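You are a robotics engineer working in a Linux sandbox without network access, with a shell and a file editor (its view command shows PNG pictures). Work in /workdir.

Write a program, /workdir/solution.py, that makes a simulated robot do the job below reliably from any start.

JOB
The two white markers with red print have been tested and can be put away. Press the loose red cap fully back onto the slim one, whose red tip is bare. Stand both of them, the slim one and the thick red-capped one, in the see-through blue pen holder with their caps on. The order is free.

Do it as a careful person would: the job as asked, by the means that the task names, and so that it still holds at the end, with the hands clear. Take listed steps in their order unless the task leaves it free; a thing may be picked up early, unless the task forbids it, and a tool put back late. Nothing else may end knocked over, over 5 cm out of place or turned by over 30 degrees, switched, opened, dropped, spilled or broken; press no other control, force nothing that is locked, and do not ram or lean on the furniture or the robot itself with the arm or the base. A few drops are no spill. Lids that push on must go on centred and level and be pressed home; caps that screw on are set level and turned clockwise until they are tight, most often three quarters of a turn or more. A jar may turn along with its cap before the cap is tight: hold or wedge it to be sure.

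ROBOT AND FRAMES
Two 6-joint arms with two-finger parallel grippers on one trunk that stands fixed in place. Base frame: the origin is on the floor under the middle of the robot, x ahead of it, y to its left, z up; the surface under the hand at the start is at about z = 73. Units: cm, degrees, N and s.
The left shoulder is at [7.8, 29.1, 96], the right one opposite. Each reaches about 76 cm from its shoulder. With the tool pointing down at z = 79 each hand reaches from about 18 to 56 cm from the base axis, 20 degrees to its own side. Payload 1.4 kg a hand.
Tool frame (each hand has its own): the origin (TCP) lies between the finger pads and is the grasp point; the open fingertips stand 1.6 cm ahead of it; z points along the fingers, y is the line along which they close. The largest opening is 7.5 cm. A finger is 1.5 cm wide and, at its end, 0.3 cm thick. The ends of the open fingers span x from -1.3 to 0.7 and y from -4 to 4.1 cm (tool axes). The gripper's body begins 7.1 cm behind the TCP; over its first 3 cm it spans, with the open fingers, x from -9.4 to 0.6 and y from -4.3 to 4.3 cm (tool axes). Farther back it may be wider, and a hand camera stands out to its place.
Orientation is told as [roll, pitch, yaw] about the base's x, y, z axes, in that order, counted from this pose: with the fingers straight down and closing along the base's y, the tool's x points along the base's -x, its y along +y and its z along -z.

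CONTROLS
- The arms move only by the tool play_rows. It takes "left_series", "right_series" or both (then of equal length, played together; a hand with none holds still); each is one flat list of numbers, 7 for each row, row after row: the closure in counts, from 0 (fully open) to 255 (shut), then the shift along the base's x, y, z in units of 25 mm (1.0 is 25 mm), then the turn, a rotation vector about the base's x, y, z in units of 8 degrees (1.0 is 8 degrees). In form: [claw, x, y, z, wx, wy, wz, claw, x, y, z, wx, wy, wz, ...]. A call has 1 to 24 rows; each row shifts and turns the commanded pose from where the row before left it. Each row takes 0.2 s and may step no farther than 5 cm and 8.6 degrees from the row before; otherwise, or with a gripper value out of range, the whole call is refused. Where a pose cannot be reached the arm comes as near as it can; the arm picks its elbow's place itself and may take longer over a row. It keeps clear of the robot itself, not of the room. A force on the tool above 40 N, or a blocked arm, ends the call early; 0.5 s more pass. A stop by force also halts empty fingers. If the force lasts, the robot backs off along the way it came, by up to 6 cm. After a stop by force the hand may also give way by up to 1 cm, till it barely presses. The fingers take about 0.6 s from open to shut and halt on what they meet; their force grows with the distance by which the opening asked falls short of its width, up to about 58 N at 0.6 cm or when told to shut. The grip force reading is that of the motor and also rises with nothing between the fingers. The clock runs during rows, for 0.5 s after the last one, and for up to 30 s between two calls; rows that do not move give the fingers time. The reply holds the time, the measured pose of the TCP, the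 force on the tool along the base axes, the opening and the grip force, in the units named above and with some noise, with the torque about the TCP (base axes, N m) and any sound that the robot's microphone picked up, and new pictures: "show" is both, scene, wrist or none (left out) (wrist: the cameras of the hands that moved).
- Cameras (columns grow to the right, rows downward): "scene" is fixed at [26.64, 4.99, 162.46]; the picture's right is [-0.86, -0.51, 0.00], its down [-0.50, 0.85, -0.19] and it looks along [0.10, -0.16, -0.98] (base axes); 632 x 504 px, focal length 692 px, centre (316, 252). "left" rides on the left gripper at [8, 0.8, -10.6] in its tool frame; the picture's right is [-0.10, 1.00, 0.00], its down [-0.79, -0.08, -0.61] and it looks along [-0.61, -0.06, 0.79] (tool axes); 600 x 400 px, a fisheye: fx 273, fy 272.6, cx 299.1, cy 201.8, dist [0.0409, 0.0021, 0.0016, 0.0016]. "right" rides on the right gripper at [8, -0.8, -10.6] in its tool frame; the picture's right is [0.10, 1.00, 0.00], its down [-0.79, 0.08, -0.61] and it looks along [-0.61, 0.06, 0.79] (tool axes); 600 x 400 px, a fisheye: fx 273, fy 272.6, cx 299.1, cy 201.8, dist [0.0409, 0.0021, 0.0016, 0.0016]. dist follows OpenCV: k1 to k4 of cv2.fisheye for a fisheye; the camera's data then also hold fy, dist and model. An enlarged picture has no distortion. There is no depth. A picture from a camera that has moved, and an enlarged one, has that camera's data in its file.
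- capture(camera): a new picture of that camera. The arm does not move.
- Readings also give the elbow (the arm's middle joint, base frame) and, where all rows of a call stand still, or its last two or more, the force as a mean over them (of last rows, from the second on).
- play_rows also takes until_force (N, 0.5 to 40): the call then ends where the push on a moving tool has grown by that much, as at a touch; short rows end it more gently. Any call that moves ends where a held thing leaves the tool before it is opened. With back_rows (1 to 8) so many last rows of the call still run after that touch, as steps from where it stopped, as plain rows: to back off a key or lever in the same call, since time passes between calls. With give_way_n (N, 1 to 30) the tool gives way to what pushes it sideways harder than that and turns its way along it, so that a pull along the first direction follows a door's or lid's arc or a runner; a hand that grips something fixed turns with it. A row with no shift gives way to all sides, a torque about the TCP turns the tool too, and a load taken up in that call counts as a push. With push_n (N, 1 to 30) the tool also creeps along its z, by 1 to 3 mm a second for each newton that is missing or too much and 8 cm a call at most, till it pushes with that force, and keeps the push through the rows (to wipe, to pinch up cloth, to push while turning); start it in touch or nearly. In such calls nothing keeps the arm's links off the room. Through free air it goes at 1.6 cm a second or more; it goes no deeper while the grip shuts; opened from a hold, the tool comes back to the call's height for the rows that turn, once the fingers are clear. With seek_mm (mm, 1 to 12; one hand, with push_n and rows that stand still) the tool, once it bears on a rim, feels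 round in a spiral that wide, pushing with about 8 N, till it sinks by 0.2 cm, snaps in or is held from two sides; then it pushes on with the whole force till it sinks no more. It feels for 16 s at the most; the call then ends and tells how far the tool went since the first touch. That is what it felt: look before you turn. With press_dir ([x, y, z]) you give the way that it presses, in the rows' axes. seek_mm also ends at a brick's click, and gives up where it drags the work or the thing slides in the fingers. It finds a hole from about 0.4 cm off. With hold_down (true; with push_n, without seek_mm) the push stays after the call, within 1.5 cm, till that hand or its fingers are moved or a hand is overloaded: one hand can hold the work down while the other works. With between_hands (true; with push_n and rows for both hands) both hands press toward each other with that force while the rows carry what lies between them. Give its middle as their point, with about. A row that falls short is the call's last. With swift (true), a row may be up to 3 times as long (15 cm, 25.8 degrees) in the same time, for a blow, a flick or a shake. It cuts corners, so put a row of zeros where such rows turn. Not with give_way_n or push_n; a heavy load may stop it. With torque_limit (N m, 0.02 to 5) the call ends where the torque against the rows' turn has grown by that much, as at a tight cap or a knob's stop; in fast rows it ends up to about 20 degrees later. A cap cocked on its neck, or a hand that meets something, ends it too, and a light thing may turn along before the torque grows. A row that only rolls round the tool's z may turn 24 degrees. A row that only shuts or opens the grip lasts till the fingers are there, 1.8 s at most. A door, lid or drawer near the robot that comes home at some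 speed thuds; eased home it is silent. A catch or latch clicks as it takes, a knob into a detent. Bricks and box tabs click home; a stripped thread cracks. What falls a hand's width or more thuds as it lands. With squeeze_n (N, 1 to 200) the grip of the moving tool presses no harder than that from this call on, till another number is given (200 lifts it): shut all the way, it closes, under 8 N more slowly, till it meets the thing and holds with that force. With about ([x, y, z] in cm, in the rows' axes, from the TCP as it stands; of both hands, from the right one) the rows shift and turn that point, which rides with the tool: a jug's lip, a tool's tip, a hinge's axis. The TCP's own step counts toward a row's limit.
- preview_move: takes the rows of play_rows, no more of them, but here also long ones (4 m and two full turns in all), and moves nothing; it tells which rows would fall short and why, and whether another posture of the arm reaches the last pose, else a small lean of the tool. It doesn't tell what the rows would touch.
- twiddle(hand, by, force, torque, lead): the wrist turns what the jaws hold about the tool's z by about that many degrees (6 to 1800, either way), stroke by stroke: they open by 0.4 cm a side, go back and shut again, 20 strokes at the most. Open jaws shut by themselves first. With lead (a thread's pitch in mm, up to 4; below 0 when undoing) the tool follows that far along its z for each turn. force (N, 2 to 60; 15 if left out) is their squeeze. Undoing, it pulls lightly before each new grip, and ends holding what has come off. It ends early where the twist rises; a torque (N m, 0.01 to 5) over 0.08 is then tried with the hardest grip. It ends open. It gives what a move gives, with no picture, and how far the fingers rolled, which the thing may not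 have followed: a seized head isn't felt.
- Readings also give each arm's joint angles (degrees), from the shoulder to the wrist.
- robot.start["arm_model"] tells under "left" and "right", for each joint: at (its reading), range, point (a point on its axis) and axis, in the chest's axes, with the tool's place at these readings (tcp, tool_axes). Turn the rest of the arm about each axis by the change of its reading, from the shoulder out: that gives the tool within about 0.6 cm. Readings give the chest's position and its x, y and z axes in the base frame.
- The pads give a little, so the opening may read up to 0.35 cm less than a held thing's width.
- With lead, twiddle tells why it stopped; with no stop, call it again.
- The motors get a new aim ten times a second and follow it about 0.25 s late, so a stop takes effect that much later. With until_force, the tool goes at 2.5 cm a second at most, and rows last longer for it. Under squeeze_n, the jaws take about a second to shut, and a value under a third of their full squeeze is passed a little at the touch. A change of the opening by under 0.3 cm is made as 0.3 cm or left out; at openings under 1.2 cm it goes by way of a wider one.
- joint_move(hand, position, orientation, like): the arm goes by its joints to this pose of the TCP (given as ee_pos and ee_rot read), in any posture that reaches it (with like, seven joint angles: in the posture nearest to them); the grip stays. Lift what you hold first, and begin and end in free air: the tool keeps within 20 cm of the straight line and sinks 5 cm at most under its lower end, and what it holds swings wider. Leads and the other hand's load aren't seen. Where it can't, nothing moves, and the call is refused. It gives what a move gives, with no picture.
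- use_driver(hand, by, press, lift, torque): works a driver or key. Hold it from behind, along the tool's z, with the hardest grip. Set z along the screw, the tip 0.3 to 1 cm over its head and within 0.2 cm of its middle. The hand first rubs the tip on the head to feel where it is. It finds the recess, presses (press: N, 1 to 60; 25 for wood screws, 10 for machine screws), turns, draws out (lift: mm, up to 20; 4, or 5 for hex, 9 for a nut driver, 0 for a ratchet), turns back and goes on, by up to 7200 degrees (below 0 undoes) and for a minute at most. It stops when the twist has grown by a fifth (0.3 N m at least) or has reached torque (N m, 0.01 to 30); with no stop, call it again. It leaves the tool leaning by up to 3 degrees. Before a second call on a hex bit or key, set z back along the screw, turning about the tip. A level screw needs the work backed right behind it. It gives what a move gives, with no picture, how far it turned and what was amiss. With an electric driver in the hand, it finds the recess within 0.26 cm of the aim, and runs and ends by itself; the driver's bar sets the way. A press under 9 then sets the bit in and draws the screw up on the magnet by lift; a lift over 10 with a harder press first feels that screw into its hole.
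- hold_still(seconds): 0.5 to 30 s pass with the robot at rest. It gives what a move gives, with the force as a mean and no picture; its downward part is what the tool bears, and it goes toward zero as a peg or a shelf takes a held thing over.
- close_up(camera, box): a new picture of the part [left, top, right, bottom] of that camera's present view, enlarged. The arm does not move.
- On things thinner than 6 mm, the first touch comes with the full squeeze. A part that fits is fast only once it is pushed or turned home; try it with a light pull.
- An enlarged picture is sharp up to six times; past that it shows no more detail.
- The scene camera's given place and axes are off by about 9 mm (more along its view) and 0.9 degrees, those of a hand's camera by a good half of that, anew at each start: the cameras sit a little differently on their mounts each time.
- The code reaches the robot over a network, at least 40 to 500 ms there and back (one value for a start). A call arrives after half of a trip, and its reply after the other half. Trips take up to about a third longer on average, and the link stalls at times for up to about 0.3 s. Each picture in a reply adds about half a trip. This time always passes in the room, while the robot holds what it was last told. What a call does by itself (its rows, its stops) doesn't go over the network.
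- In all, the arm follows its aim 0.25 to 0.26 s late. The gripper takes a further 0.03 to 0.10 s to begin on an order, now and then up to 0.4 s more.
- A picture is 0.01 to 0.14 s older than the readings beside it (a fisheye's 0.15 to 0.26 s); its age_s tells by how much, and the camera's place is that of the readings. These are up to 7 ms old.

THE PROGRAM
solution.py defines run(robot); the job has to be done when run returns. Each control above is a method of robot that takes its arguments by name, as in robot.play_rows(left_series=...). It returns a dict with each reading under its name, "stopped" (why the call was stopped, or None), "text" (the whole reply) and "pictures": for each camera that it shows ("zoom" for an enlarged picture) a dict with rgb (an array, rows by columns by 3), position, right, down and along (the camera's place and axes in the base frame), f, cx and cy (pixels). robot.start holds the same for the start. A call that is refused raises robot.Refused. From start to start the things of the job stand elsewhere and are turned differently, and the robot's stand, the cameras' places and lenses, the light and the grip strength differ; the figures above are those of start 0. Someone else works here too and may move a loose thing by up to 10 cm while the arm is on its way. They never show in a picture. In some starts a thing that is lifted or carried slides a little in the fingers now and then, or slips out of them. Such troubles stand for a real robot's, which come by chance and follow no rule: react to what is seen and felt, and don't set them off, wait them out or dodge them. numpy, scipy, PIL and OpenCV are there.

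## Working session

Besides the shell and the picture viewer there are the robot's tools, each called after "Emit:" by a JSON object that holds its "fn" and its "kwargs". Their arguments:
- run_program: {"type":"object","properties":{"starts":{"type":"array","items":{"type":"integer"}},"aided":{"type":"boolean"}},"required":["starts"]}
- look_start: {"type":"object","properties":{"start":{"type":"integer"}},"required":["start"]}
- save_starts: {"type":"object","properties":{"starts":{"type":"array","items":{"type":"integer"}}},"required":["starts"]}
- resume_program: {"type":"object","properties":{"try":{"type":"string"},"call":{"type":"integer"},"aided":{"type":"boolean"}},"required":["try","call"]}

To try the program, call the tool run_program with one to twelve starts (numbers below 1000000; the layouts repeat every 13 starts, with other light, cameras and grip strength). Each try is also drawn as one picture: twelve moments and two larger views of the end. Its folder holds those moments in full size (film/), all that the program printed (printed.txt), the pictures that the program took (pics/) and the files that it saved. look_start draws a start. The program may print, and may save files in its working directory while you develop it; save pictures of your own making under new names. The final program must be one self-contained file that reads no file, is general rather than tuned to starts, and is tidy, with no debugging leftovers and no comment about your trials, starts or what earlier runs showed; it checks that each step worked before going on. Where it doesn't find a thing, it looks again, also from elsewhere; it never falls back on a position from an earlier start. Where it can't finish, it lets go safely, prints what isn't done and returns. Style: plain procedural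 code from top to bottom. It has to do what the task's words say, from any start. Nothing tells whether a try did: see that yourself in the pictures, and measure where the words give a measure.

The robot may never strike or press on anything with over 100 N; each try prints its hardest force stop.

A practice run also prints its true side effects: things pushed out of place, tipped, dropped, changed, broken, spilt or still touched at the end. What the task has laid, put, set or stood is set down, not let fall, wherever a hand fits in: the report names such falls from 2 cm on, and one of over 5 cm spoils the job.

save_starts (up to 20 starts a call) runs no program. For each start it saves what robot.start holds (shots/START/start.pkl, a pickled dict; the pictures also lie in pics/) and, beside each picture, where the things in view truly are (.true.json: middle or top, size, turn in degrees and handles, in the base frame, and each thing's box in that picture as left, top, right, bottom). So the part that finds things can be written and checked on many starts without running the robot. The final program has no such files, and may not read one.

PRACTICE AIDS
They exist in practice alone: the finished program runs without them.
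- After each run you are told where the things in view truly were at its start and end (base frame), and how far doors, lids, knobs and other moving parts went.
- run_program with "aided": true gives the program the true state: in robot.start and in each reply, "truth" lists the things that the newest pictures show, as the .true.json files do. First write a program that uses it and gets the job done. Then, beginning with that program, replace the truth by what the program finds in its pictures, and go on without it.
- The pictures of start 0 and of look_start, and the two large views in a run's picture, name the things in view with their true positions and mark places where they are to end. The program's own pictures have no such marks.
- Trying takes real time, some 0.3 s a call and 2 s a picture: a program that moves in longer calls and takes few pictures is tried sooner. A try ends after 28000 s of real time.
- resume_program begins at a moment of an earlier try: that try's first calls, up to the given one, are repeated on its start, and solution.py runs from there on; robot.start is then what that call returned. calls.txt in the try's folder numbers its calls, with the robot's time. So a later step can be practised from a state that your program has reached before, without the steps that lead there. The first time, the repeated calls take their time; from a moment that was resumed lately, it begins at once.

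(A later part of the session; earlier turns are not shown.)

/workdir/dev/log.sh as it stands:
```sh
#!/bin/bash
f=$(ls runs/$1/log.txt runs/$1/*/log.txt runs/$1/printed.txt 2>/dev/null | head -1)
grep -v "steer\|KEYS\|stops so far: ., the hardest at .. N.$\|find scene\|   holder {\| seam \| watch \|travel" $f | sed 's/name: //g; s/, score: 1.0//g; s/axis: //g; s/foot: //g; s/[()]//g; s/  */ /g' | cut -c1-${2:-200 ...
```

View /tmp/m.png

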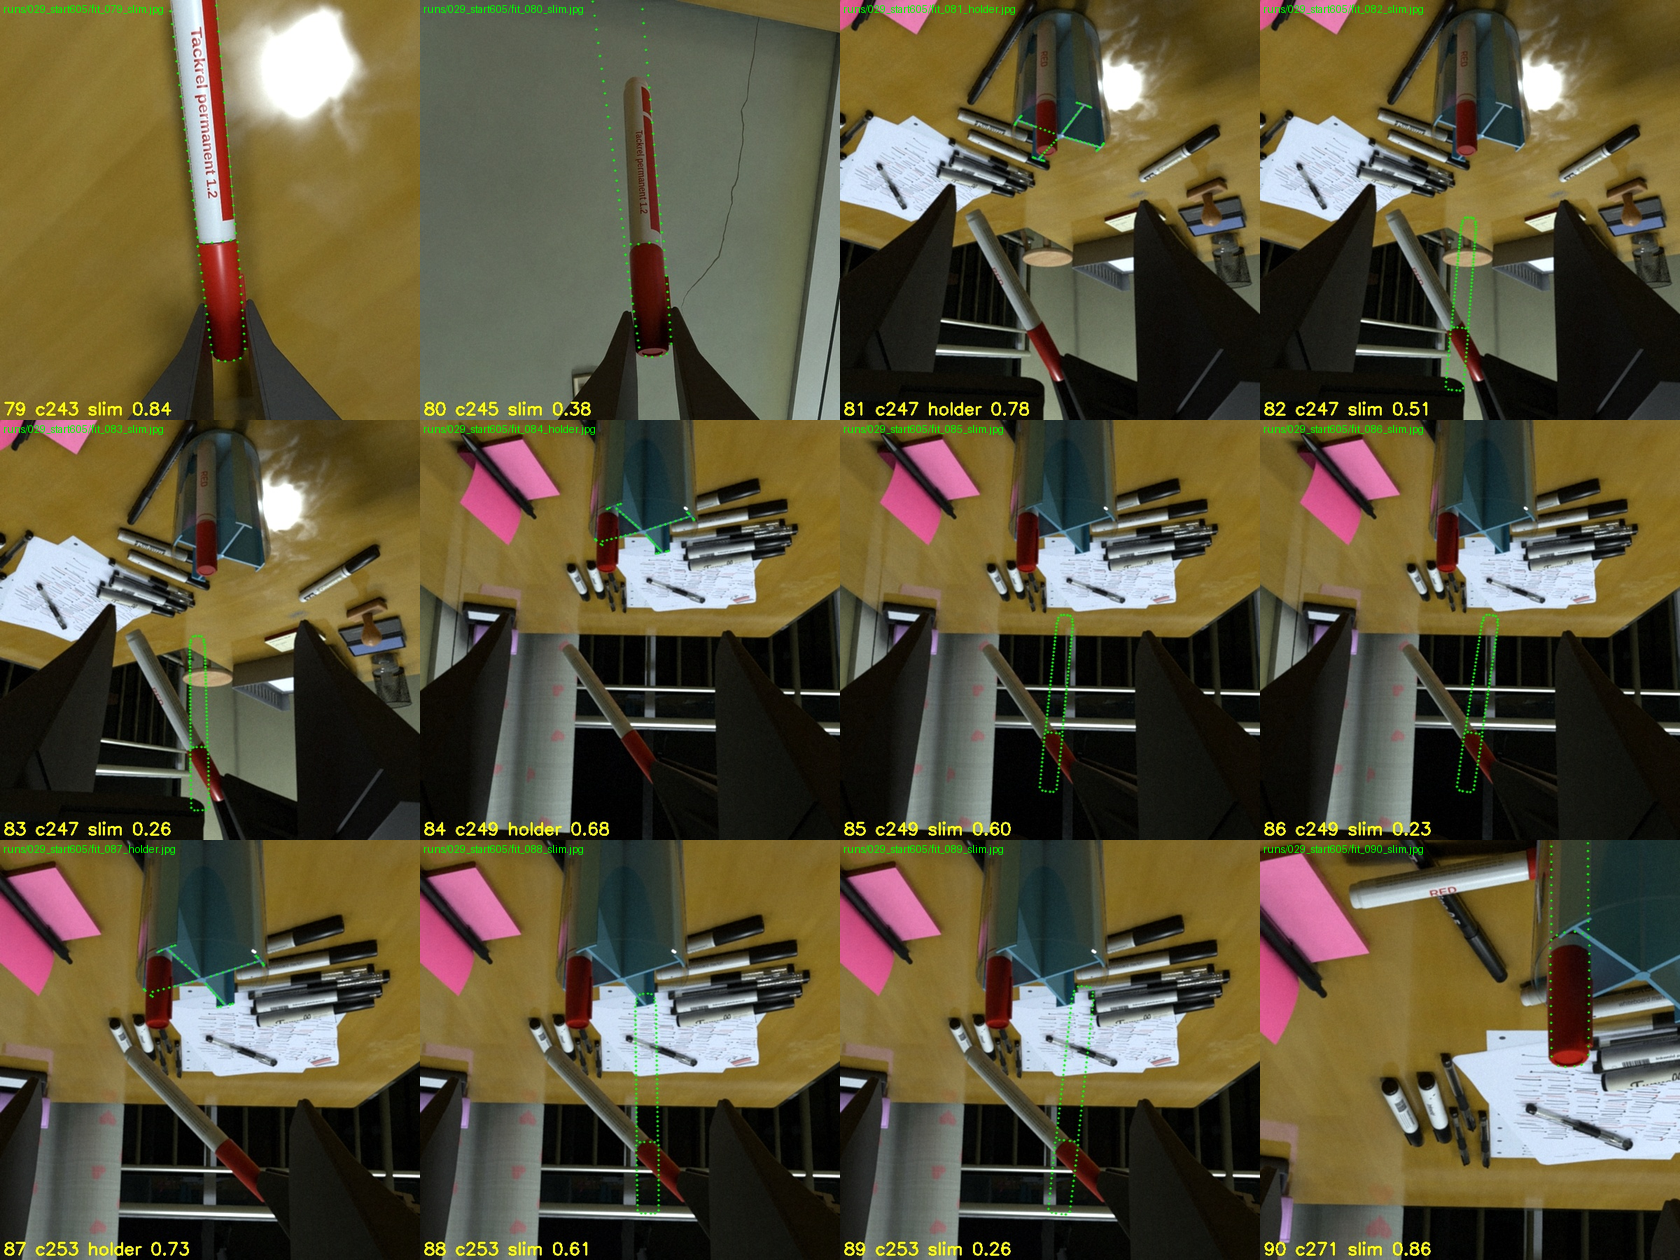

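```bash
cd /workdir; cat runs/029_start605/printed.txt | tail -20; sed -n 48,53p runs/029_start605/calls.txt | cut -c1-400; for s in 600 603 606 607; do echo == $s; dev/log.sh 029_start$s 200 | grep -B7 -A6 "STOP stopped" | grep -v "TEXT\|clip\|pick " ; done
```

```text
Not done: the slim marker does not stand in the holder.
48 55.3 s play_rows
49 56.2 s play_rows
50 57.4 s play_rows
51 59.5 s play_rows
52 62.4 s play_rows
53 62.5 s capture
== 600
[358|235] touch 0.21
[359|236] gap 1.4
[361|238] grip right {slim, [10.85, 0. , 5.96], [-0.91, 0. , -0.41]} -> {slim, [10.84, -0.11, 5.95], [-0.92, -0. , -0.4 ], score: 0.83} gap 1.4
[361|238] insertion right 1.76, [-1.95, -1.49, 0. ], [-0.87, 0.5 , 0. ]
[361|238] lookouts [3.85, [ 29.04, 2.22, 103.93], [ 42.54, 12.24, 100.24]]
[364|239] STOP stopped in row 7 right hand: the held thing left the tool; the commanded pose is now the measured one
[364|239] DROPPED right
[364|239] FAILED store_marker slim,
[367|243] SURVEY [47.5 -0.84 83.9 ] [slim mid [ 38.84 -13.3 73.65] axis [ 0.62 -0.79 0. ] score 0.95]
[367|243] take slim 0.20, right, {slim, [11.43, 0. , 4.36], [-0.96, 0. , -0.28]}, [0.79, 0.62, 0. ] easy 0.09
== 603
[47|38] SURVEY [59.27 -8.75 83.9 ] [thick mid [ 28.93 -12.23 73.85] axis [-0.01 -1. 0. ] score 0.90, bare mid [ 49.24 -17.29 73.65] axis [-0. -1. 0.] score 0.95, cap mid [39.19 -8.71 75.15] axis [0. 0
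[47|38] take thick 0.28, right, {thick, [10.85, 0. , 5.96], [-0.91, 0. , -0.41]}, [ 1. , -0.01, 0. ]
[65|49] touch -0.01
[66|50] gap 1.78
[68|51] STOP stopped in row 5 right hand: the held thing left the tool; the commanded pose is now the measured one
[68|51] DROPPED right
[68|51] FAILED store_marker thick,
[72|57] SURVEY [59.27 -8.75 83.9 ] [thick mid [ 29.57 -11.99 73.85] axis [-0.03 -1. 0. ] score 0.93, bare mid [ 49.24 -17.29 73.65] axis [-0. -1. 0.] score 0.95, cap mid [39.09 -8.74 75.15] axis [0. 0
[72|57] take thick 0.39, right, {thick, [11.43, 0. , 4.36], [-0.96, 0. , -0.28]}, [ 1. , -0.03, 0. ] easy 0.11
== 606
[41|38] SURVEY [ 53.3 -11.43 83.9 ] [thick mid [36.36 12.94 73.85] axis [0.53 0.85 0. ] score 0.91, bare mid [ 44.41 -17.98 73.65] axis [ 0. -1. 0.] score 0.96, cap mid [34.11 -9.38 75.15] axis [0. 0.
[41|38] take thick 0.14, left, {thick, [10.85, 0. , 5.96], [-0.91, 0. , -0.41]}, [-0.85, 0.53, 0. ]
[55|49] touch 0.03
[56|50] gap 1.66
[58|51] STOP stopped in row 5 left hand: the held thing left the tool; the commanded pose is now the measured one
[58|51] DROPPED left
[58|51] FAILED store_marker thick,
[61|57] SURVEY [ 53.3 -11.43 83.9 ] [thick mid [36.56 13.03 73.85] axis [0.51 0.86 0. ] score 0.95, bare mid [ 44.41 -17.98 73.65] axis [ 0. -1. 0.] score 0.96, cap mid [34.09 -9.37 75.15] axis [0. 0.
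[61|57] take thick 0.16, left, {thick, [10.85, 0. , 5.96], [-0.91, 0. , -0.41]}, [-0.86, 0.51, 0. ] easy 0.07
== 607
[62|54] touch 0.08
[63|55] gap 1.77
[65|57] grip left {thick, [10.85, 0. , 5.96], [-0.91, 0. , -0.41]} -> {thick, [10.61, -0.07, 5.85], [-0.91, 0.01, -0.41], score: 0.82} gap 1.77
[65|57] insertion left 2.25, [-0.05, -2.46, 0. ], [0.87, 0.5 , 0. ]
[65|57] lookouts [4.09, [ 51.45, -15.52, 96.3 ], [39.83, -5.8 , 98.3 ]]
[68|58] STOP stopped in row 6 left hand: the held thing left the tool; the commanded pose is now the measured one
[68|58] DROPPED left
[68|58] FAILED store_marker thick,
[70|64] SURVEY [56.28 -3.26 83.9 ] [thick mid [41.57 21.25 73.85] axis [0.63 0.78 0. ] score 0.98, bare mid [ 45.28 -10.91 73.65] axis [-0. -1. 0.] score 0.96, cap mid [35.1 -2.37 75.15] axis [0. 0. 1
[70|64] take thick 2.17, left, {thick, [10.85, 0. , 5.96], [-0.91, 0. , -0.41]}, [-0.77, 0.63, -0.12] easy 0.14
--
[419|342] set down -0.17
[426|349] SURVEY [56.27 -3.25 83.9 ] [thick mid [33.34 18.21 73.85] axis [0.05 1. 0. ] score 0.97]
[426|349] take thick 1.54, left, {thick, [11.43, 0. , 4.36], [-0.96, 0. , -0.28]}, [-1. , 0.05, 0. ]
[439|359] touch 0.31
[440|360] gap 1.6
[442|361] STOP stopped in row 5 left hand: the held thing left the tool; the commanded pose is now the measured one
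[442|361] DROPPED left
[442|361] FAILED store_marker thick,
[446|365] SURVEY [56.27 -3.25 83.9 ] [thick mid [33.36 18.18 73.85] axis [0.06 1. 0. ] score 0.91]
[446|365] take thick 1.60, left, {thick, [11.43, 0. , 4.36], [-0.96, 0. , -0.28]}, [-1. , 0.06, 0. ] easy 0.03
[446|365] stage thick 0.03, left, {thick, [-8.76, 0. , 4.08], [ 0.94, 0. , -0.34]}, [ 1. , -0.06, 0. ]
--
[475|388] set down 0.03
[484|395] SURVEY [56.27 -3.25 83.9 ] [thick mid [ 37.38 -13.81 73.85] axis [0.01 1. 0. ] score 0.95]
[484|395] take thick 0.20, right, {thick, [11.43, 0. , 4.36], [-0.96, 0. , -0.28]}, [-1. , 0.01, 0. ]
[498|406] touch 0.28
[499|407] gap 1.67
[501|408] STOP stopped in row 5 right hand: the held thing left the tool; the commanded pose is now the measured one
[501|408] DROPPED right
[501|408] FAILED store_marker thick,
[505|412] SURVEY [56.27 -3.25 83.9 ] [thick mid [ 38.82 -13.76 73.85] axis [0.06 1. 0. ] score 0.97]
[505|412] take thick 0.62, right, {thick, [10.85, 0. , 5.96], [-0.91, 0. , -0.41]}, [-1. , 0.06, 0. ] easy 0.09
```

```bash
cd /workdir; grep -l "DROPPED" runs/0*/log.txt | tr '\n' ' '; echo; for f in runs/029*/log.txt; do echo $f; grep "   grip " $f | sed 's/name: //g; s/foot: //g; s/axis: //g; s/[()]//g; s/  */ /g' | cut -c1-190; done | head -130
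```

```text
runs/021_start209/log.txt runs/022_start300/log.txt runs/022_start301/log.txt runs/022_start302/log.txt runs/022_start303/log.txt runs/022_start304/log.txt runs/022_start306/log.txt runs/022_start307/log.txt runs/022_start308/log.txt runs/023_start300/log.txt runs/023_start301/log.txt runs/023_start302/log.txt runs/023_start304/log.txt runs/023_start306/log.txt runs/023_start307/log.txt runs/023_start308/log.txt runs/024_start403/log.txt runs/029_start600/log.txt runs/029_start603/log.txt runs/029_start605/log.txt runs/029_start606/log.txt runs/029_start607/log.txt 
runs/029_start600/log.txt
[27|20] grip left {thick, [ 4.38, 0. , -0.25], [-0.97, 0. , 0.26], score: 1.0} -> {thick, [ 4.56, -0.04, -0.32], [-0.96, -0.01, 0.27], score: 0.58} gap 1.52
[73|50] grip right {thick, [10.85, 0. , 5.96], [-0.91, 0. , -0.41], score: 1.0} -> {thick, [10.65, -0.25, 5.9 ], [-0.91, 0.02, -0.41], score: 0.75} gap 1.79
[81|53] grip right {thick, [10.65, -0.25, 5.9 ], [-0.91, 0.02, -0.41], score: 0.75} -> {thick, [10.64, -0.18, 5.84], [-0.91, 0.01, -0.41], score: 0.56} gap 1.76
[150|97] grip left {cap, [0.75, 0. , 3.6 ], [-0.37, 0. , -0.93], score: 1.0} -> {cap, [ 0.71, -0.07, 3.51], [-0.37, -0. , -0.93], score: 0.95} gap 1.29
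[176|112] grip right {bare, [7.46, 0. , 3.82], [-0.94, 0. , -0.34], score: 1.0} -> {bare, [ 7.24, -0.15, 3.81], [-0.94, 0. , -0.34], score: 0.58} gap 1.13
[218|140] grip right {bare, [-7.35, 0. , 3.57], [ 0.94, 0. , -0.34], score: 1.0} -> {bare, [-7.11, -0.04, 3.5 ], [ 0.94, -0.01, -0.34], score: 0.73} gap 1.13
[227|143] grip right {bare, [-7.11, -0.04, 3.5 ], [ 0.94, -0.01, -0.34], score: 0.73} -> {bare, [-7.09, -0.08, 3.52], [ 0.94, -0. , -0.34], score: 0.62} gap 1.13
[242|153] grip left {cap, [ 0.71, -0.07, 3.51], [-0.37, -0. , -0.93], score: 0.95} -> {cap, [ 0.73, -0.07, 3.55], [-0.37, 0. , -0.93], score: 0.95} gap 1.29
[361|238] grip right {slim, [10.85, 0. , 5.96], [-0.91, 0. , -0.41], score: 1.0} -> {slim, [10.84, -0.11, 5.95], [-0.92, -0. , -0.4 ], score: 0.83} gap 1.4
[389|257] grip right {slim, [11.43, 0. , 4.36], [-0.96, 0. , -0.28], score: 1.0} -> {slim, [11.45, -0.13, 4.34], [-0.96, -0. , -0.27], score: 0.78} gap 1.36
[395|259] grip right {slim, [11.45, -0.13, 4.34], [-0.96, -0. , -0.27], score: 0.78} -> {slim, [11.48, -0.17, 4.35], [-0.96, 0. , -0.26], score: 0.53} gap 1.36
runs/029_start601/log.txt
[30|21] grip right {thick, [-6.81, 0. , 3.37], [ 0.94, 0. , -0.34], score: 1.0} -> {thick, [-6.38, 0.13, 3.44], [ 0.94, -0. , -0.35], score: 0.57} gap 1.51
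[82|55] grip right {thick, [10.85, 0. , 5.96], [-0.91, 0. , -0.41], score: 1.0} -> {thick, [10.63, 0.12, 5.85], [-0.91, -0.01, -0.41], score: 0.79} gap 1.71
[89|57] grip right {thick, [10.63, 0.12, 5.85], [-0.91, -0.01, -0.41], score: 0.79} -> {thick, [10.65, 0.17, 5.85], [-0.91, -0.01, -0.41], score: 0.55} gap 1.68
[168|107] grip left {cap, [0.75, 0. , 3.6 ], [-0.37, 0. , -0.93], score: 1.0} -> {cap, [0.68, 0.01, 3.43], [-0.37, -0. , -0.93], score: 0.94} gap 1.36
[193|122] grip right {bare, [-4.48, 0. , 2.52], [ 0.94, 0. , -0.34], score: 1.0} -> {bare, [-3.99, 0.21, 2.55], [ 0.93, -0.02, -0.36], score: 0.68} gap 1.13
[240|151] grip right {bare, [-7.35, 0. , 3.57], [ 0.94, 0. , -0.34], score: 1.0} -> {bare, [-7.26, 0. , 3.71], [ 0.93, -0. , -0.36], score: 0.63} gap 1.13
[246|153] grip right {bare, [-7.26, 0. , 3.71], [ 0.93, -0. , -0.36], score: 0.63} -> {bare, [-7.36, 0.01, 3.77], [ 0.93, -0.01, -0.35], score: 0.56} gap 1.13
[266|166] grip left {cap, [0.68, 0.01, 3.43], [-0.37, -0. , -0.93], score: 0.94} -> {cap, [0.63, 0.07, 3.33], [-0.37, -0. , -0.93], score: 0.95} gap 1.36
[403|261] grip right {slim, [11.43, 0. , 4.36], [-0.96, 0. , -0.28], score: 1.0} -> {slim, [11.54, -0.17, 4.42], [-0.96, 0.01, -0.28], score: 0.76} gap 1.39
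[409|263] grip right {slim, [11.54, -0.17, 4.42], [-0.96, 0.01, -0.28], score: 0.76} -> {slim, [11.53, -0.06, 4.31], [-0.96, 0.01, -0.27], score: 0.65} gap 1.39
runs/029_start602/log.txt
[22|21] grip right {thick, [-6.81, 0. , 3.37], [ 0.94, 0. , -0.34], score: 1.0} -> {thick, [-6.89, 0.09, 3.67], [ 0.94, 0.01, -0.34], score: 0.58} gap 1.52
[61|52] grip right {thick, [10.85, 0. , 5.96], [-0.91, 0. , -0.41], score: 1.0} -> {thick, [11.05, -0.24, 6.07], [-0.91, 0.02, -0.41], score: 0.85} gap 1.66
[69|55] grip right {thick, [11.05, -0.24, 6.07], [-0.91, 0.02, -0.41], score: 0.85} -> {thick, [11.24, -0.09, 6.04], [-0.92, 0.01, -0.4 ], score: 0.71} gap 1.66
[124|102] grip left {cap, [0.75, 0. , 3.6 ], [-0.37, 0. , -0.93], score: 1.0} -> {cap, [0.79, 0.01, 3.69], [-0.37, 0. , -0.93], score: 0.89} gap 1.29
[143|117] grip right {bare, [-7.35, 0. , 3.57], [ 0.94, 0. , -0.34], score: 1.0} -> {bare, [-7.1 , 0.11, 3.37], [ 0.95, -0.01, -0.33], score: 0.64} gap 1.11
[151|120] grip right {bare, [-7.1 , 0.11, 3.37], [ 0.95, -0.01, -0.33], score: 0.64} -> {bare, [-7.16, 0.03, 3.54], [ 0.94, -0.01, -0.33], score: 0.59} gap 1.11
[165|132] grip left {cap, [0.79, 0.01, 3.69], [-0.37, 0. , -0.93], score: 0.89} -> {cap, [ 0.75, -0.02, 3.6 ], [-0.37, -0. , -0.93], score: 0.93} gap 1.29
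[245|208] grip right {slim, [10.85, 0. , 5.96], [-0.91, 0. , -0.41], score: 1.0} -> {slim, [10.66, -0.02, 5.88], [-0.91, 0.01, -0.41], score: 0.76} gap 1.41
[250|210] grip right {slim, [10.66, -0.02, 5.88], [-0.91, 0.01, -0.41], score: 0.76} -> {slim, [10.64, 0.06, 5.79], [-0.92, 0. , -0.39], score: 0.77} gap 1.41
runs/029_start603/log.txt
[26|21] grip right {thick, [-4.86, 0. , 2.66], [ 0.94, 0. , -0.34], score: 1.0} -> {thick, [-5.04, 0.09, 2.59], [ 0.95, -0.02, -0.3 ], score: 0.57} gap 1.52
[93|71] grip right {thick, [11.43, 0. , 4.36], [-0.96, 0. , -0.28], score: 1.0} -> {thick, [11.51, 0.26, 4.43], [-0.96, -0.01, -0.29], score: 0.74} gap 1.62
[101|74] grip right {thick, [11.51, 0.26, 4.43], [-0.96, -0.01, -0.29], score: 0.74} -> {thick, [11.56, 0.13, 4.51], [-0.96, -0.01, -0.29], score: 0.48} gap 1.61
[160|118] grip left {cap, [0.75, 0. , 3.6 ], [-0.37, 0. , -0.93], score: 1.0} -> {cap, [0.64, 0.04, 3.35], [-0.37, 0. , -0.93], score: 0.80} gap 1.3
[183|134] grip right {bare, [-7.35, 0. , 3.57], [ 0.94, 0. , -0.34], score: 1.0} -> {bare, [-6.88, 0.12, 3.55], [ 0.94, -0.01, -0.35], score: 0.56} gap 1.13
[192|137] grip right {bare, [-6.88, 0.12, 3.55], [ 0.94, -0.01, -0.35], score: 0.56} -> {bare, [-7.11, 0.08, 3.56], [ 0.94, -0. , -0.34], score: 0.51} gap 1.13
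[207|149] grip left {cap, [0.64, 0.04, 3.35], [-0.37, 0. , -0.93], score: 0.80} -> {cap, [0.66, 0.03, 3.38], [-0.37, 0. , -0.93], score: 0.96} gap 1.3
[297|219] grip right {slim, [10.85, 0. , 5.96], [-0.91, 0. , -0.41], score: 1.0} -> {slim, [10.87, 0.23, 5.97], [-0.91, -0.01, -0.41], score: 0.81} gap 1.3
[302|221] grip right {slim, [10.87, 0.23, 5.97], [-0.91, -0.01, -0.41], score: 0.81} -> {slim, [11.06, 0.26, 5.98], [-0.91, -0.02, -0.4 ], score: 0.52} gap 1.3
runs/029_start605/log.txt
[21|20] grip left {thick, [ 4.38, 0. , -0.25], [-0.97, 0. , 0.26], score: 1.0} -> {thick, [ 4.9 , 0.05, -0.37], [-0.96, -0.01, 0.27], score: 0.63} gap 1.53
[79|71] grip left {thick, [11.43, 0. , 4.36], [-0.96, 0. , -0.28], score: 1.0} -> {thick, [11.45, -0.03, 4.45], [-0.96, 0. , -0.29], score: 0.73} gap 1.71
[103|95] grip left {thick, [10.85, 0. , 5.96], [-0.91, 0. , -0.41], score: 1.0} -> {thick, [11.16, 0.17, 6.11], [-0.91, -0.01, -0.4 ], score: 0.85} gap 1.65
[110|98] grip left {thick, [11.16, 0.17, 6.11], [-0.91, -0.01, -0.4 ], score: 0.85} -> {thick, [11.13, 0.07, 6.04], [-0.92, -0.01, -0.4 ], score: 0.62} gap 1.65
[166|142] grip left {cap, [0.75, 0. , 3.6 ], [-0.37, 0. , -0.93], score: 1.0} -> {cap, [0.62, 0.02, 3.29], [-0.37, -0.01, -0.93], score: 0.94} gap 1.26
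[187|158] grip right {bare, [-7.35, 0. , 3.57], [ 0.94, 0. , -0.34], score: 1.0} -> {bare, [-7.43, 0.08, 3.56], [ 0.94, -0. , -0.34], score: 0.61} gap 1.14
[195|161] grip right {bare, [-7.43, 0.08, 3.56], [ 0.94, -0. , -0.34], score: 0.61} -> {bare, [-7.58, 0.1 , 3.65], [ 0.94, -0. , -0.34], score: 0.55} gap 1.14
[209|173] grip left {cap, [0.62, 0.02, 3.29], [-0.37, -0.01, -0.93], score: 0.94} -> {cap, [ 0.63, -0.01, 3.32], [-0.37, -0.01, -0.93], score: 0.94} gap 1.26
[289|243] grip left {slim, [11.43, 0. , 4.36], [-0.96, 0. , -0.28], score: 1.0} -> {slim, [11.83, -0.16, 4.46], [-0.96, 0.01, -0.27], score: 0.83} gap 1.41
[295|245] grip left {slim, [11.83, -0.16, 4.46], [-0.96, 0.01, -0.27], score: 0.83} -> {slim, [12.04, -0.17, 3.97], [-0.99, 0.01, -0.17], score: 0.37} gap 1.41
runs/029_start606/log.txt
[21|21] grip left {thick, [ 4.38, 0. , -0.25], [-0.97, 0. , 0.26], score: 1.0} -> {thick, [ 4.58, -0.03, -0.28], [-0.96, 0.01, 0.27], score: 0.60} gap 1.51
[80|73] grip left {thick, [10.85, 0. , 5.96], [-0.91, 0. , -0.41], score: 1.0} -> {thick, [10.93, 0.05, 6.02], [-0.91, -0. , -0.42], score: 0.81} gap 1.58
[85|75] grip left {thick, [10.93, 0.05, 6.02], [-0.91, -0. , -0.42], score: 0.81} -> {thick, [10.9 , 0. , 6.01], [-0.91, -0. , -0.42], score: 0.57} gap 1.58
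[140|120] grip left {cap, [0.75, 0. , 3.6 ], [-0.37, 0. , -0.93], score: 1.0} -> {cap, [ 0.62, -0.03, 3.3 ], [-0.37, -0. , -0.93], score: 0.94} gap 1.26
[162|137] grip right {bare, [5.67, 0. , 3.17], [-0.94, 0. , -0.34], score: 1.0} -> {bare, [5.49, 0.13, 3.08], [-0.94, -0.01, -0.35], score: 0.58} gap 1.15
[200|167] grip right {bare, [-7.35, 0. , 3.57], [ 0.94, 0. , -0.34], score: 1.0} -> {bare, [-7.31, 0.02, 3.77], [ 0.93, 0.01, -0.36], score: 0.63} gap 1.12
[205|169] grip right {bare, [-7.31, 0.02, 3.77], [ 0.93, 0.01, -0.36], score: 0.63} -> {bare, [-7.45, 0.02, 3.97], [ 0.93, 0. , -0.37], score: 0.52} gap 1.12
[219|181] grip left {cap, [ 0.62, -0.03, 3.3 ], [-0.37, -0. , -0.93], score: 0.94} -> {cap, [ 0.62, -0.05, 3.31], [-0.37, -0. , -0.93], score: 0.94} gap 1.26
[306|263] grip right {slim, [10.85, 0. , 5.96], [-0.91, 0. , -0.41], score: 1.0} -> {slim, [10.69, 0.29, 5.85], [-0.92, -0.02, -0.4 ], score: 0.81} gap 1.4
[313|266] grip right {slim, [10.69, 0.29, 5.85], [-0.92, -0.02, -0.4 ], score: 0.81} -> {slim, [10.68, 0.18, 5.9 ], [-0.92, -0.02, -0.4 ], score: 0.52} gap 1.4
runs/029_start607/log.txt
[25|24] grip left {thick, [ 4.38, 0. , -0.25], [-0.97, 0. , 0.26], score: 1.0} -> {thick, [ 4.51, 0.04, -0.17], [-0.97, -0.02, 0.24], score: 0.46} gap 1.53
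[65|57] grip left {thick, [10.85, 0. , 5.96], [-0.91, 0. , -0.41], score: 1.0} -> {thick, [10.61, -0.07, 5.85], [-0.91, 0.01, -0.41], score: 0.82} gap 1.77
[88|78] grip left {thick, [ 4.38, 0. , -0.25], [-0.97, 0. , 0.26], score: 1.0} -> {thick, [ 4.64, -0.07, -0.3 ], [-0.96, 0. , 0.27], score: 0.43} gap 1.53
[126|111] grip left {thick, [11.43, 0. , 4.36], [-0.96, 0. , -0.28], score: 1.0} -> {thick, [11.33, 0.04, 4.32], [-0.96, -0.01, -0.27], score: 0.68} gap 1.6
[133|114] grip left {thick, [11.33, 0.04, 4.32], [-0.96, -0.01, -0.27], score: 0.68} -> {thick, [11.81, 0.02, 4.44], [-0.96, -0.01, -0.27], score: 0.15} gap 1.56
[142|121] grip left {thick, [11.33, 0.04, 4.32], [-0.96, -0.01, -0.27], score: 0.68} -> {thick, [11.8 , 0.03, 4.44], [-0.96, -0.01, -0.27], score: 0.17} gap 1.56
[150|128] grip left {thick, [11.33, 0.04, 4.32], [-0.96, -0.01, -0.27], score: 0.68} -> {thick, [11.78, 0.03, 4.44], [-0.96, -0.01, -0.27], score: 0.19} gap 1.56
[160|135] grip left {thick, [11.33, 0.04, 4.32], [-0.96, -0.01, -0.27], score: 0.68} -> {thick, [11.59, 0.01, 4.12], [-0.98, -0.01, -0.21], score: 0.20} gap 1.56
[169|142] grip left {thick, [11.33, 0.04, 4.32], [-0.96, -0.01, -0.27], score: 0.68} -> {thick, [11.79, 0.03, 4.43], [-0.96, -0.01, -0.27], score: 0.15} gap 1.56
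[209|172] grip left {cap, [0.75, 0. , 3.6 ], [-0.37, 0. , -0.93], score: 1.0} -> {cap, [ 0.64, -0.08, 3.35], [-0.37, -0.01, -0.93], score: 0.93} gap 1.22
[231|188] grip right {bare, [-7.35, 0. , 3.57], [ 0.94, 0. , -0.34], score: 1.0} -> {bare, [-7.14, -0.07, 3.91], [ 0.93, -0. , -0.38], score: 0.53} gap 1.12
[239|191] grip right {bare, [-7.14, -0.07, 3.91], [ 0.93, -0. , -0.38], score: 0.53} -> {bare, [-7.19, 0.07, 3.88], [ 0.92, -0. , -0.39], score: 0.47} gap 1.12
[255|205] grip left {cap, [ 0.64, -0.08, 3.35], [-0.37, -0.01, -0.93], score: 0.93} -> {cap, [ 0.65, -0.06, 3.39], [-0.37, -0.01, -0.93], score: 0.94} gap 1.22
[338|278] grip right {slim, [10.85, 0. , 5.96], [-0.91, 0. , -0.41], score: 1.0} -> {slim, [10.96, 0.17, 6. ], [-0.91, -0.01, -0.41], score: 0.82} gap 1.43
[344|280] grip right {slim, [10.96, 0.17, 6. ], [-0.91, -0.01, -0.41], score: 0.82} -> {slim, [11. , 0.06, 6.1 ], [-0.91, -0.01, -0.41], score: 0.55} gap 1.43
[403|332] grip left {thick, [-4.98, 0. , -0.25], [0.97, 0. , 0.26], score: 1.0} -> {thick, [-5.14, -0.1 , -0.42], [0.96, 0.01, 0.27], score: 0.54} gap 1.53
[463|380] grip left {thick, [-8.76, 0. , 4.08], [ 0.94, 0. , -0.34], score: 1.0} -> {thick, [-8.63, -0.24, 4.49], [ 0.93, 0.01, -0.37], score: 0.47} gap 1.63
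[522|426] grip right {thick, [10.85, 0. , 5.96], [-0.91, 0. , -0.41], score: 1.0} -> {thick, [10.68, -0.17, 5.89], [-0.91, 0.01, -0.4 ], score: 0.80} gap 1.67
[530|429] grip right {thick, [10.68, -0.17, 5.89], [-0.91, 0.01, -0.4 ], score: 0.80} -> {thick, [10.83, -0.16, 5.95], [-0.92, 0.01, -0.4 ], score: 0.54} gap 1.67
runs/029_start608/log.txt
[21|20] grip right {thick, [-6.81, 0. , 3.37], [ 0.94, 0. , -0.34], score: 1.0} -> {thick, [-6.67, 0.26, 3.58], [ 0.94, -0.01, -0.34], score: 0.55} gap 1.51
[58|52] grip right {thick, [11.78, 0. , 2.7 ], [-0.99, 0. , -0.14], score: 1.0} -> {thick, [12.26, 0.03, 2.82], [-0.99, 0.01, -0.15], score: 0.72} gap 1.73
[65|55] grip right {thick, [12.26, 0.03, 2.82], [-0.99, 0.01, -0.15], score: 0.72} -> {thick, [11.8 , 0.02, 2.76], [-0.99, 0.01, -0.15], score: 0.51} gap 1.73
[124|102] grip left {cap, [0.75, 0. , 3.6 ], [-0.37, 0. , -0.93], score: 1.0} -> {cap, [ 0.64, -0.01, 3.35], [-0.37, -0. , -0.93], score: 0.91} gap 1.27
[146|119] grip right {bare, [5.67, 0. , 3.17], [-0.94, 0. , -0.34], score: 1.0} -> {bare, [ 5.19, -0.01, 2.97], [-0.94, 0.01, -0.35], score: 0.59} gap 1.15
[179|147] grip right {bare, [-7.35, 0. , 3.57], [ 0.94, 0. , -0.34], score: 1.0} -> {bare, [-7.32, 0.4 , 3.52], [ 0.94, -0.03, -0.34], score: 0.55} gap 1.14
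[188|150] grip right {bare, [-7.32, 0.4 , 3.52], [ 0.94, -0.03, -0.34], score: 0.55} -> {bare, [-7.43, 0.1 , 3.65], [ 0.94, -0. , -0.34], score: 0.51} gap 1.14
[203|164] grip left {cap, [ 0.64, -0.01, 3.35], [-0.37, -0. , -0.93], score: 0.91} -> {cap, [ 0.63, -0.01, 3.32], [-0.37, -0. , -0.93], score: 0.93} gap 1.26
[289|242] grip right {slim, [10.85, 0. , 5.96], [-0.91, 0. , -0.41], score: 1.0} -> {slim, [11.02, -0.14, 6.08], [-0.91, 0.01, -0.42], score: 0.87} gap 1.43
[294|244] grip right {slim, [11.02, -0.14, 6.08], [-0.91, 0.01, -0.42], score: 0.87} -> {slim, [11.15, -0.1 , 6.09], [-0.91, 0.01, -0.42], score: 0.62} gap 1.43
runs/029_start609/log.txt
[21|19] grip left {thick, [ 4.38, 0. , -0.25], [-0.97, 0. , 0.26], score: 1.0} -> {thick, [ 4.65, 0.01, -0.29], [-0.96, -0.01, 0.27], score: 0.48} gap 1.53
[167|135] grip left {cap, [0.75, 0. , 3.6 ], [-0.37, 0. , -0.93], score: 1.0} -> {cap, [ 0.69, -0.03, 3.46], [-0.37, 0. , -0.93], score: 0.94} gap 1.27
[189|150] grip right {bare, [7.46, 0. , 3.82], [-0.94, 0. , -0.34], score: 1.0} -> {bare, [ 7.66, -0.03, 3.94], [-0.94, 0. , -0.34], score: 0.55} gap 1.15
[230|181] grip right {bare, [-7.35, 0. , 3.57], [ 0.94, 0. , -0.34], score: 1.0} -> {bare, [-7.3 , 0.05, 3.7 ], [ 0.93, -0. , -0.36], score: 0.71} gap 1.15
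[236|183] grip right {bare, [-7.3 , 0.05, 3.7 ], [ 0.93, -0. , -0.36], score: 0.71} -> {bare, [-7.37, -0.03, 3.82], [ 0.93, 0. , -0.36], score: 0.53} gap 1.15
[252|196] grip left {cap, [ 0.69, -0.03, 3.46], [-0.37, 0. , -0.93], score: 0.94} -> {cap, [ 0.67, -0.02, 3.42], [-0.37, 0. , -0.93], score: 0.95} gap 1.27
[349|278] grip right {slim, [10.85, 0. , 5.96], [-0.91, 0. , -0.41], score: 1.0} -> {slim, [10.83, -0.19, 5.96], [-0.91, 0.01, -0.4 ], score: 0.73} gap 1.41
[355|280] grip right {slim, [10.83, -0.19, 5.96], [-0.91, 0.01, -0.4 ], score: 0.73} -> {slim, [10.93, -0.04, 5.92], [-0.92, 0.01, -0.4 ], score: 0.51} gap 1.41
[418|334] grip left {thick, [8.7, 0. , 1. ], [-1., 0., -0.], score: 1.0} -> {thick, [8.59, 0.08, 0.94], [-1. , -0.01, -0.01], score: 0.56} gap 1.6
[460|366] grip right {thick, [10.85, 0. , 5.96], [-0.91, 0. , -0.41], score: 1.0} -> {thick, [10.91, 0.11, 6. ], [-0.91, -0.01, -0.41], score: 0.79} gap 1.76
[465|368] grip right {thick, [10.91, 0.11, 6. ], [-0.91, -0.01, -0.41], score: 0.79} -> {thick, [11.01, 0.23, 5.96], [-0.91, -0.01, -0.4 ], score: 0.59} gap 1.76
runs/029_start610/log.txt
[20|20] grip left {thick, [ 4.38, 0. , -0.25], [-0.97, 0. , 0.26], score: 1.0} -> {thick, [ 4.57, 0.04, -0.23], [-0.97, 0. , 0.25], score: 0.57} gap 1.51
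[57|50] grip right {thick, [10.85, 0. , 5.96], [-0.91, 0. , -0.41], score: 1.0} -> {thick, [11.03, 0.09, 6.06], [-0.91, -0.01, -0.41], score: 0.79} gap 1.66
[62|52] grip right {thick, [11.03, 0.09, 6.06], [-0.91, -0.01, -0.41], score: 0.79} -> {thick, [11.06, 0.13, 6.09], [-0.91, -0.01, -0.41], score: 0.68} gap 1.66
[116|95] grip left {cap, [0.75, 0. , 3.6 ], [-0.37, 0. , -0.93], score: 1.0} -> {cap, [ 0.73, -0.04, 3.54], [-0.37, 0. , -0.93], score: 0.88} gap 1.28
[137|110] grip right {bare, [7.46, 0. , 3.82], [-0.94, 0. , -0.34], score: 1.0} -> {bare, [7.58, 0.12, 3.84], [-0.94, -0.01, -0.34], score: 0.71} gap 1.15
[179|142] grip right {bare, [-7.35, 0. , 3.57], [ 0.94, 0. , -0.34], score: 1.0} -> {bare, [-7.12, -0.17, 3.54], [ 0.94, 0.02, -0.35], score: 0.73} gap 1.13
[185|144] grip right {bare, [-7.12, -0.17, 3.54], [ 0.94, 0.02, -0.35], score: 0.73} -> {bare, [-7.08, -0.19, 3.6 ], [ 0.94, 0.02, -0.35], score: 0.60} gap 1.13
[200|157] grip left {cap, [ 0.73, -0.04, 3.54], [-0.37, 0. , -0.93], score: 0.88} -> {cap, [0.7 , 0. , 3.49], [-0.37, 0. , -0.93], score: 0.91} gap 1.28
[286|231] grip right {slim, [10.85, 0. , 5.96], [-0.91, 0. , -0.41], score: 1.0} -> {slim, [10.94, 0.06, 6.01], [-0.91, -0. , -0.41], score: 0.83} gap 1.3
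[291|233] grip right {slim, [10.94, 0.06, 6.01], [-0.91, -0. , -0.41], score: 0.83} -> {slim, [11.03, 0.1 , 6.05], [-0.91, -0. , -0.41], score: 0.67} gap 1.3
runs/029_start611/log.txt
[22|19] grip right {thick, [-4.86, 0. , 2.66], [ 0.94, 0. , -0.34], score: 1.0} -> {thick, [-4.47, 0.18, 2.95], [ 0.94, -0. , -0.35], score: 0.63} gap 1.52
[65|52] grip right {thick, [10.85, 0. , 5.96], [-0.91, 0. , -0.41], score: 1.0} -> {thick, [11.19, 0.49, 6.11], [-0.91, -0.02, -0.41], score: 0.80} gap 1.6
[73|55] grip right {thick, [11.19, 0.49, 6.11], [-0.91, -0.02, -0.41], score: 0.80} -> {thick, [11.34, 0.33, 6.3 ], [-0.91, -0.02, -0.42], score: 0.54} gap 1.6
[99|71] grip right {thick, [11.34, 0.33, 6.3 ], [-0.91, -0.02, -0.42], score: 0.54} -> {thick, [11.33, 0.27, 6.35], [-0.9 , -0.01, -0.43], score: 0.54} gap 1.6
[165|118] grip left {cap, [0.75, 0. , 3.6 ], [-0.37, 0. , -0.93], score: 1.0} -> {cap, [ 0.51, -0.02, 3.05], [-0.37, -0.01, -0.93], score: 0.76} gap 1.26
[185|132] grip right {bare, [-7.35, 0. , 3.57], [ 0.94, 0. , -0.34], score: 1.0} -> {bare, [-6.94, 0.21, 3.79], [ 0.93, -0.01, -0.37], score: 0.61} gap 1.12
[194|135] grip right {bare, [-6.94, 0.21, 3.79], [ 0.93, -0.01, -0.37], score: 0.61} -> {bare, [-7.27, 0.18, 3.95], [ 0.93, -0. , -0.38], score: 0.50} gap 1.12
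[211|148] grip left {cap, [ 0.51, -0.02, 3.05], [-0.37, -0.01, -0.93], score: 0.76} -> {cap, [0.48, 0.1 , 3.03], [-0.37, -0.01, -0.93], score: 0.86} gap 1.26
[320|234] grip right {slim, [10.85, 0. , 5.96], [-0.91, 0. , -0.41], score: 1.0} -> {slim, [11.23, 0.3 , 6.12], [-0.91, -0.01, -0.41], score: 0.79} gap 1.4
[326|236] grip right {slim, [11.23, 0.3 , 6.12], [-0.91, -0.01, -0.41], score: 0.79} -> {slim, [11.41, 0.3 , 6.21], [-0.91, -0.01, -0.41], score: 0.56} gap 1.4
```

```bash
cd /workdir; dev/log.sh 029_start607 200 | sed -n '/\[70|64\] SURVEY/,/\[200|/p' | grep -v "clip\|pick " | cut -c1-200 | head -70; ls runs/029_start607/fit_0[23]*
```

```text
[70|64] SURVEY [56.28 -3.26 83.9 ] [thick mid [41.57 21.25 73.85] axis [0.63 0.78 0. ] score 0.98, bare mid [ 45.28 -10.91 73.65] axis [-0. -1. 0.] score 0.96, cap mid [35.1 -2.37 75.15] axis [0. 0. 1
[70|64] take thick 2.17, left, {thick, [10.85, 0. , 5.96], [-0.91, 0. , -0.41]}, [-0.77, 0.63, -0.12] easy 0.14
[70|64] stage thick 0.13, left, {thick, [ 4.38, 0. , -0.25], [-0.97, 0. , 0.26]}, [-0.78, 0.63, 0. ]
[85|75] touch 0.35
[86|76] gap 1.53
[88|78] grip left {thick, [ 4.38, 0. , -0.25], [-0.97, 0. , 0.26]} -> {thick, [ 4.64, -0.07, -0.3 ], [-0.96, 0. , 0.27], score: 0.43} gap 1.53
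[88|78] put down 0.32
[100|87] set down -0.24
[107|96] SURVEY [56.28 -3.26 83.9 ] [thick mid [32.91 13.61 73.85] axis [0.55 0.84 0. ] score 0.95, bare mid [ 45.28 -10.9 73.65] axis [-0. -1. 0.] score 0.96, cap mid [35.11 -2.36 75.15] axis [0. 0. 
[107|96] take thick 0.19, left, {thick, [11.43, 0. , 4.36], [-0.96, 0. , -0.28]}, [-0.84, 0.55, 0. ]
[123|108] touch 0.44
[124|109] gap 1.6
[126|111] grip left {thick, [11.43, 0. , 4.36], [-0.96, 0. , -0.28]} -> {thick, [11.33, 0.04, 4.32], [-0.96, -0.01, -0.27], score: 0.68} gap 1.6
[126|111] insertion left 2.10, [-0.19, 2.45, 0. ], [0.94, 0.34, 0. ]
[126|111] lookouts [3.75, [ 48.74, -15.62, 100.48], [ 37.08, -2.91, 104.17]]
[133|114] grip left {thick, [11.33, 0.04, 4.32], [-0.96, -0.01, -0.27], score: 0.68} -> {thick, [11.81, 0.02, 4.44], [-0.96, -0.01, -0.27], score: 0.15} gap 1.56
[133|114] FAILED store_marker thick,
[137|119] SURVEY [56.28 -3.26 83.9 ] [bare mid [ 45.28 -10.91 73.65] axis [-0. -1. 0.] score 0.96, cap mid [35.11 -2.36 75.15] axis [0. 0. 1.] score 0.95]
[137|119] insertion left 2.11, [-0.19, 2.45, 0. ], [0.87, 0.5 , 0. ]
[137|119] lookouts [3.79, [ 51.45, -15.52, 96.3 ], [ 37.08, -2.91, 104.17]]
[142|121] grip left {thick, [11.33, 0.04, 4.32], [-0.96, -0.01, -0.27], score: 0.68} -> {thick, [11.8 , 0.03, 4.44], [-0.96, -0.01, -0.27], score: 0.17} gap 1.56
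[142|121] FAILED store_marker thick,
[145|126] SURVEY [56.28 -3.25 83.9 ] [bare mid [ 45.28 -10.89 73.65] axis [-0. -1. 0.] score 0.96, cap mid [35.1 -2.37 75.15] axis [0. 0. 1.] score 0.95]
[145|126] insertion left 2.11, [-0.19, 2.45, 0. ], [0.87, 0.5 , 0. ]
[145|126] lookouts [3.74, [ 51.12, -11.49, 94.3 ], [ 37.08, -2.91, 104.17]]
[150|128] grip left {thick, [11.33, 0.04, 4.32], [-0.96, -0.01, -0.27], score: 0.68} -> {thick, [11.78, 0.03, 4.44], [-0.96, -0.01, -0.27], score: 0.19} gap 1.56
[150|128] FAILED store_marker thick,
[154|133] SURVEY [56.28 -3.26 83.9 ] [bare mid [ 45.28 -10.89 73.65] axis [-0. -1. 0.] score 0.96, cap mid [35.1 -2.37 75.15] axis [0. 0. 1.] score 0.95]
[154|133] insertion left 2.10, [-0.19, 2.45, 0. ], [0.94, 0.34, 0. ]
[154|133] lookouts [4.42, [ 49.77, -10.47, 94.3 ], [ 37.43, 0.42, 104.17]]
[160|135] grip left {thick, [11.33, 0.04, 4.32], [-0.96, -0.01, -0.27], score: 0.68} -> {thick, [11.59, 0.01, 4.12], [-0.98, -0.01, -0.21], score: 0.20} gap 1.56
[160|135] FAILED store_marker thick,
[163|140] SURVEY [56.28 -3.26 83.9 ] [bare mid [ 45.28 -10.91 73.65] axis [-0. -1. 0.] score 0.96, cap mid [35.12 -2.35 75.15] axis [0. 0. 1.] score 0.95]
[163|140] insertion left 2.20, [-0.05, -2.46, 0. ], [0.94, 0.34, 0. ]
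[163|140] lookouts [4.53, [ 47.66, -17.49, 98.3 ], [ 41.97, -5.43, 100.48]]
[169|142] grip left {thick, [11.33, 0.04, 4.32], [-0.96, -0.01, -0.27], score: 0.68} -> {thick, [11.79, 0.03, 4.43], [-0.96, -0.01, -0.27], score: 0.15} gap 1.56
[169|142] FAILED store_marker thick,
[169|142] put down 5.89
[183|151] set down 0.41
[190|160] SURVEY [56.28 -3.26 83.9 ] [thick mid [42.69 18.59 73.85] axis [-0.06 -1. 0. ] score 0.94, bare mid [ 45.28 -10.91 73.65] axis [-0. -1. 0.] score 0.96, cap mid [35.11 -2.36 75.15] axis [0. 0
[190|160] take cap 0.54, left, {cap, [0.75, 0. , 3.6 ], [-0.37, 0. , -0.93]}, [ 0.64, -0.77, 0. ] easy 0.19
runs/029_start607/fit_020_thick.jpg
runs/029_start607/fit_021_thick.jpg
runs/029_start607/fit_022_holder.jpg
runs/029_start607/fit_023_thick.jpg
runs/029_start607/fit_024_bare.jpg
runs/029_start607/fit_025_cap.jpg
runs/029_start607/fit_026_thick.jpg
runs/029_start607/fit_027_thick.jpg
runs/029_start607/fit_028_thick.jpg
runs/029_start607/fit_029_thick.jpg
runs/029_start607/fit_030_holder.jpg
runs/029_start607/fit_031_bare.jpg
runs/029_start607/fit_032_cap.jpg
runs/029_start607/fit_033_thick.jpg
runs/029_start607/fit_034_holder.jpg
runs/029_start607/fit_035_bare.jpg
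runs/029_start607/fit_036_cap.jpg
runs/029_start607/fit_037_thick.jpg
runs/029_start607/fit_038_holder.jpg
runs/029_start607/fit_039_bare.jpg
```

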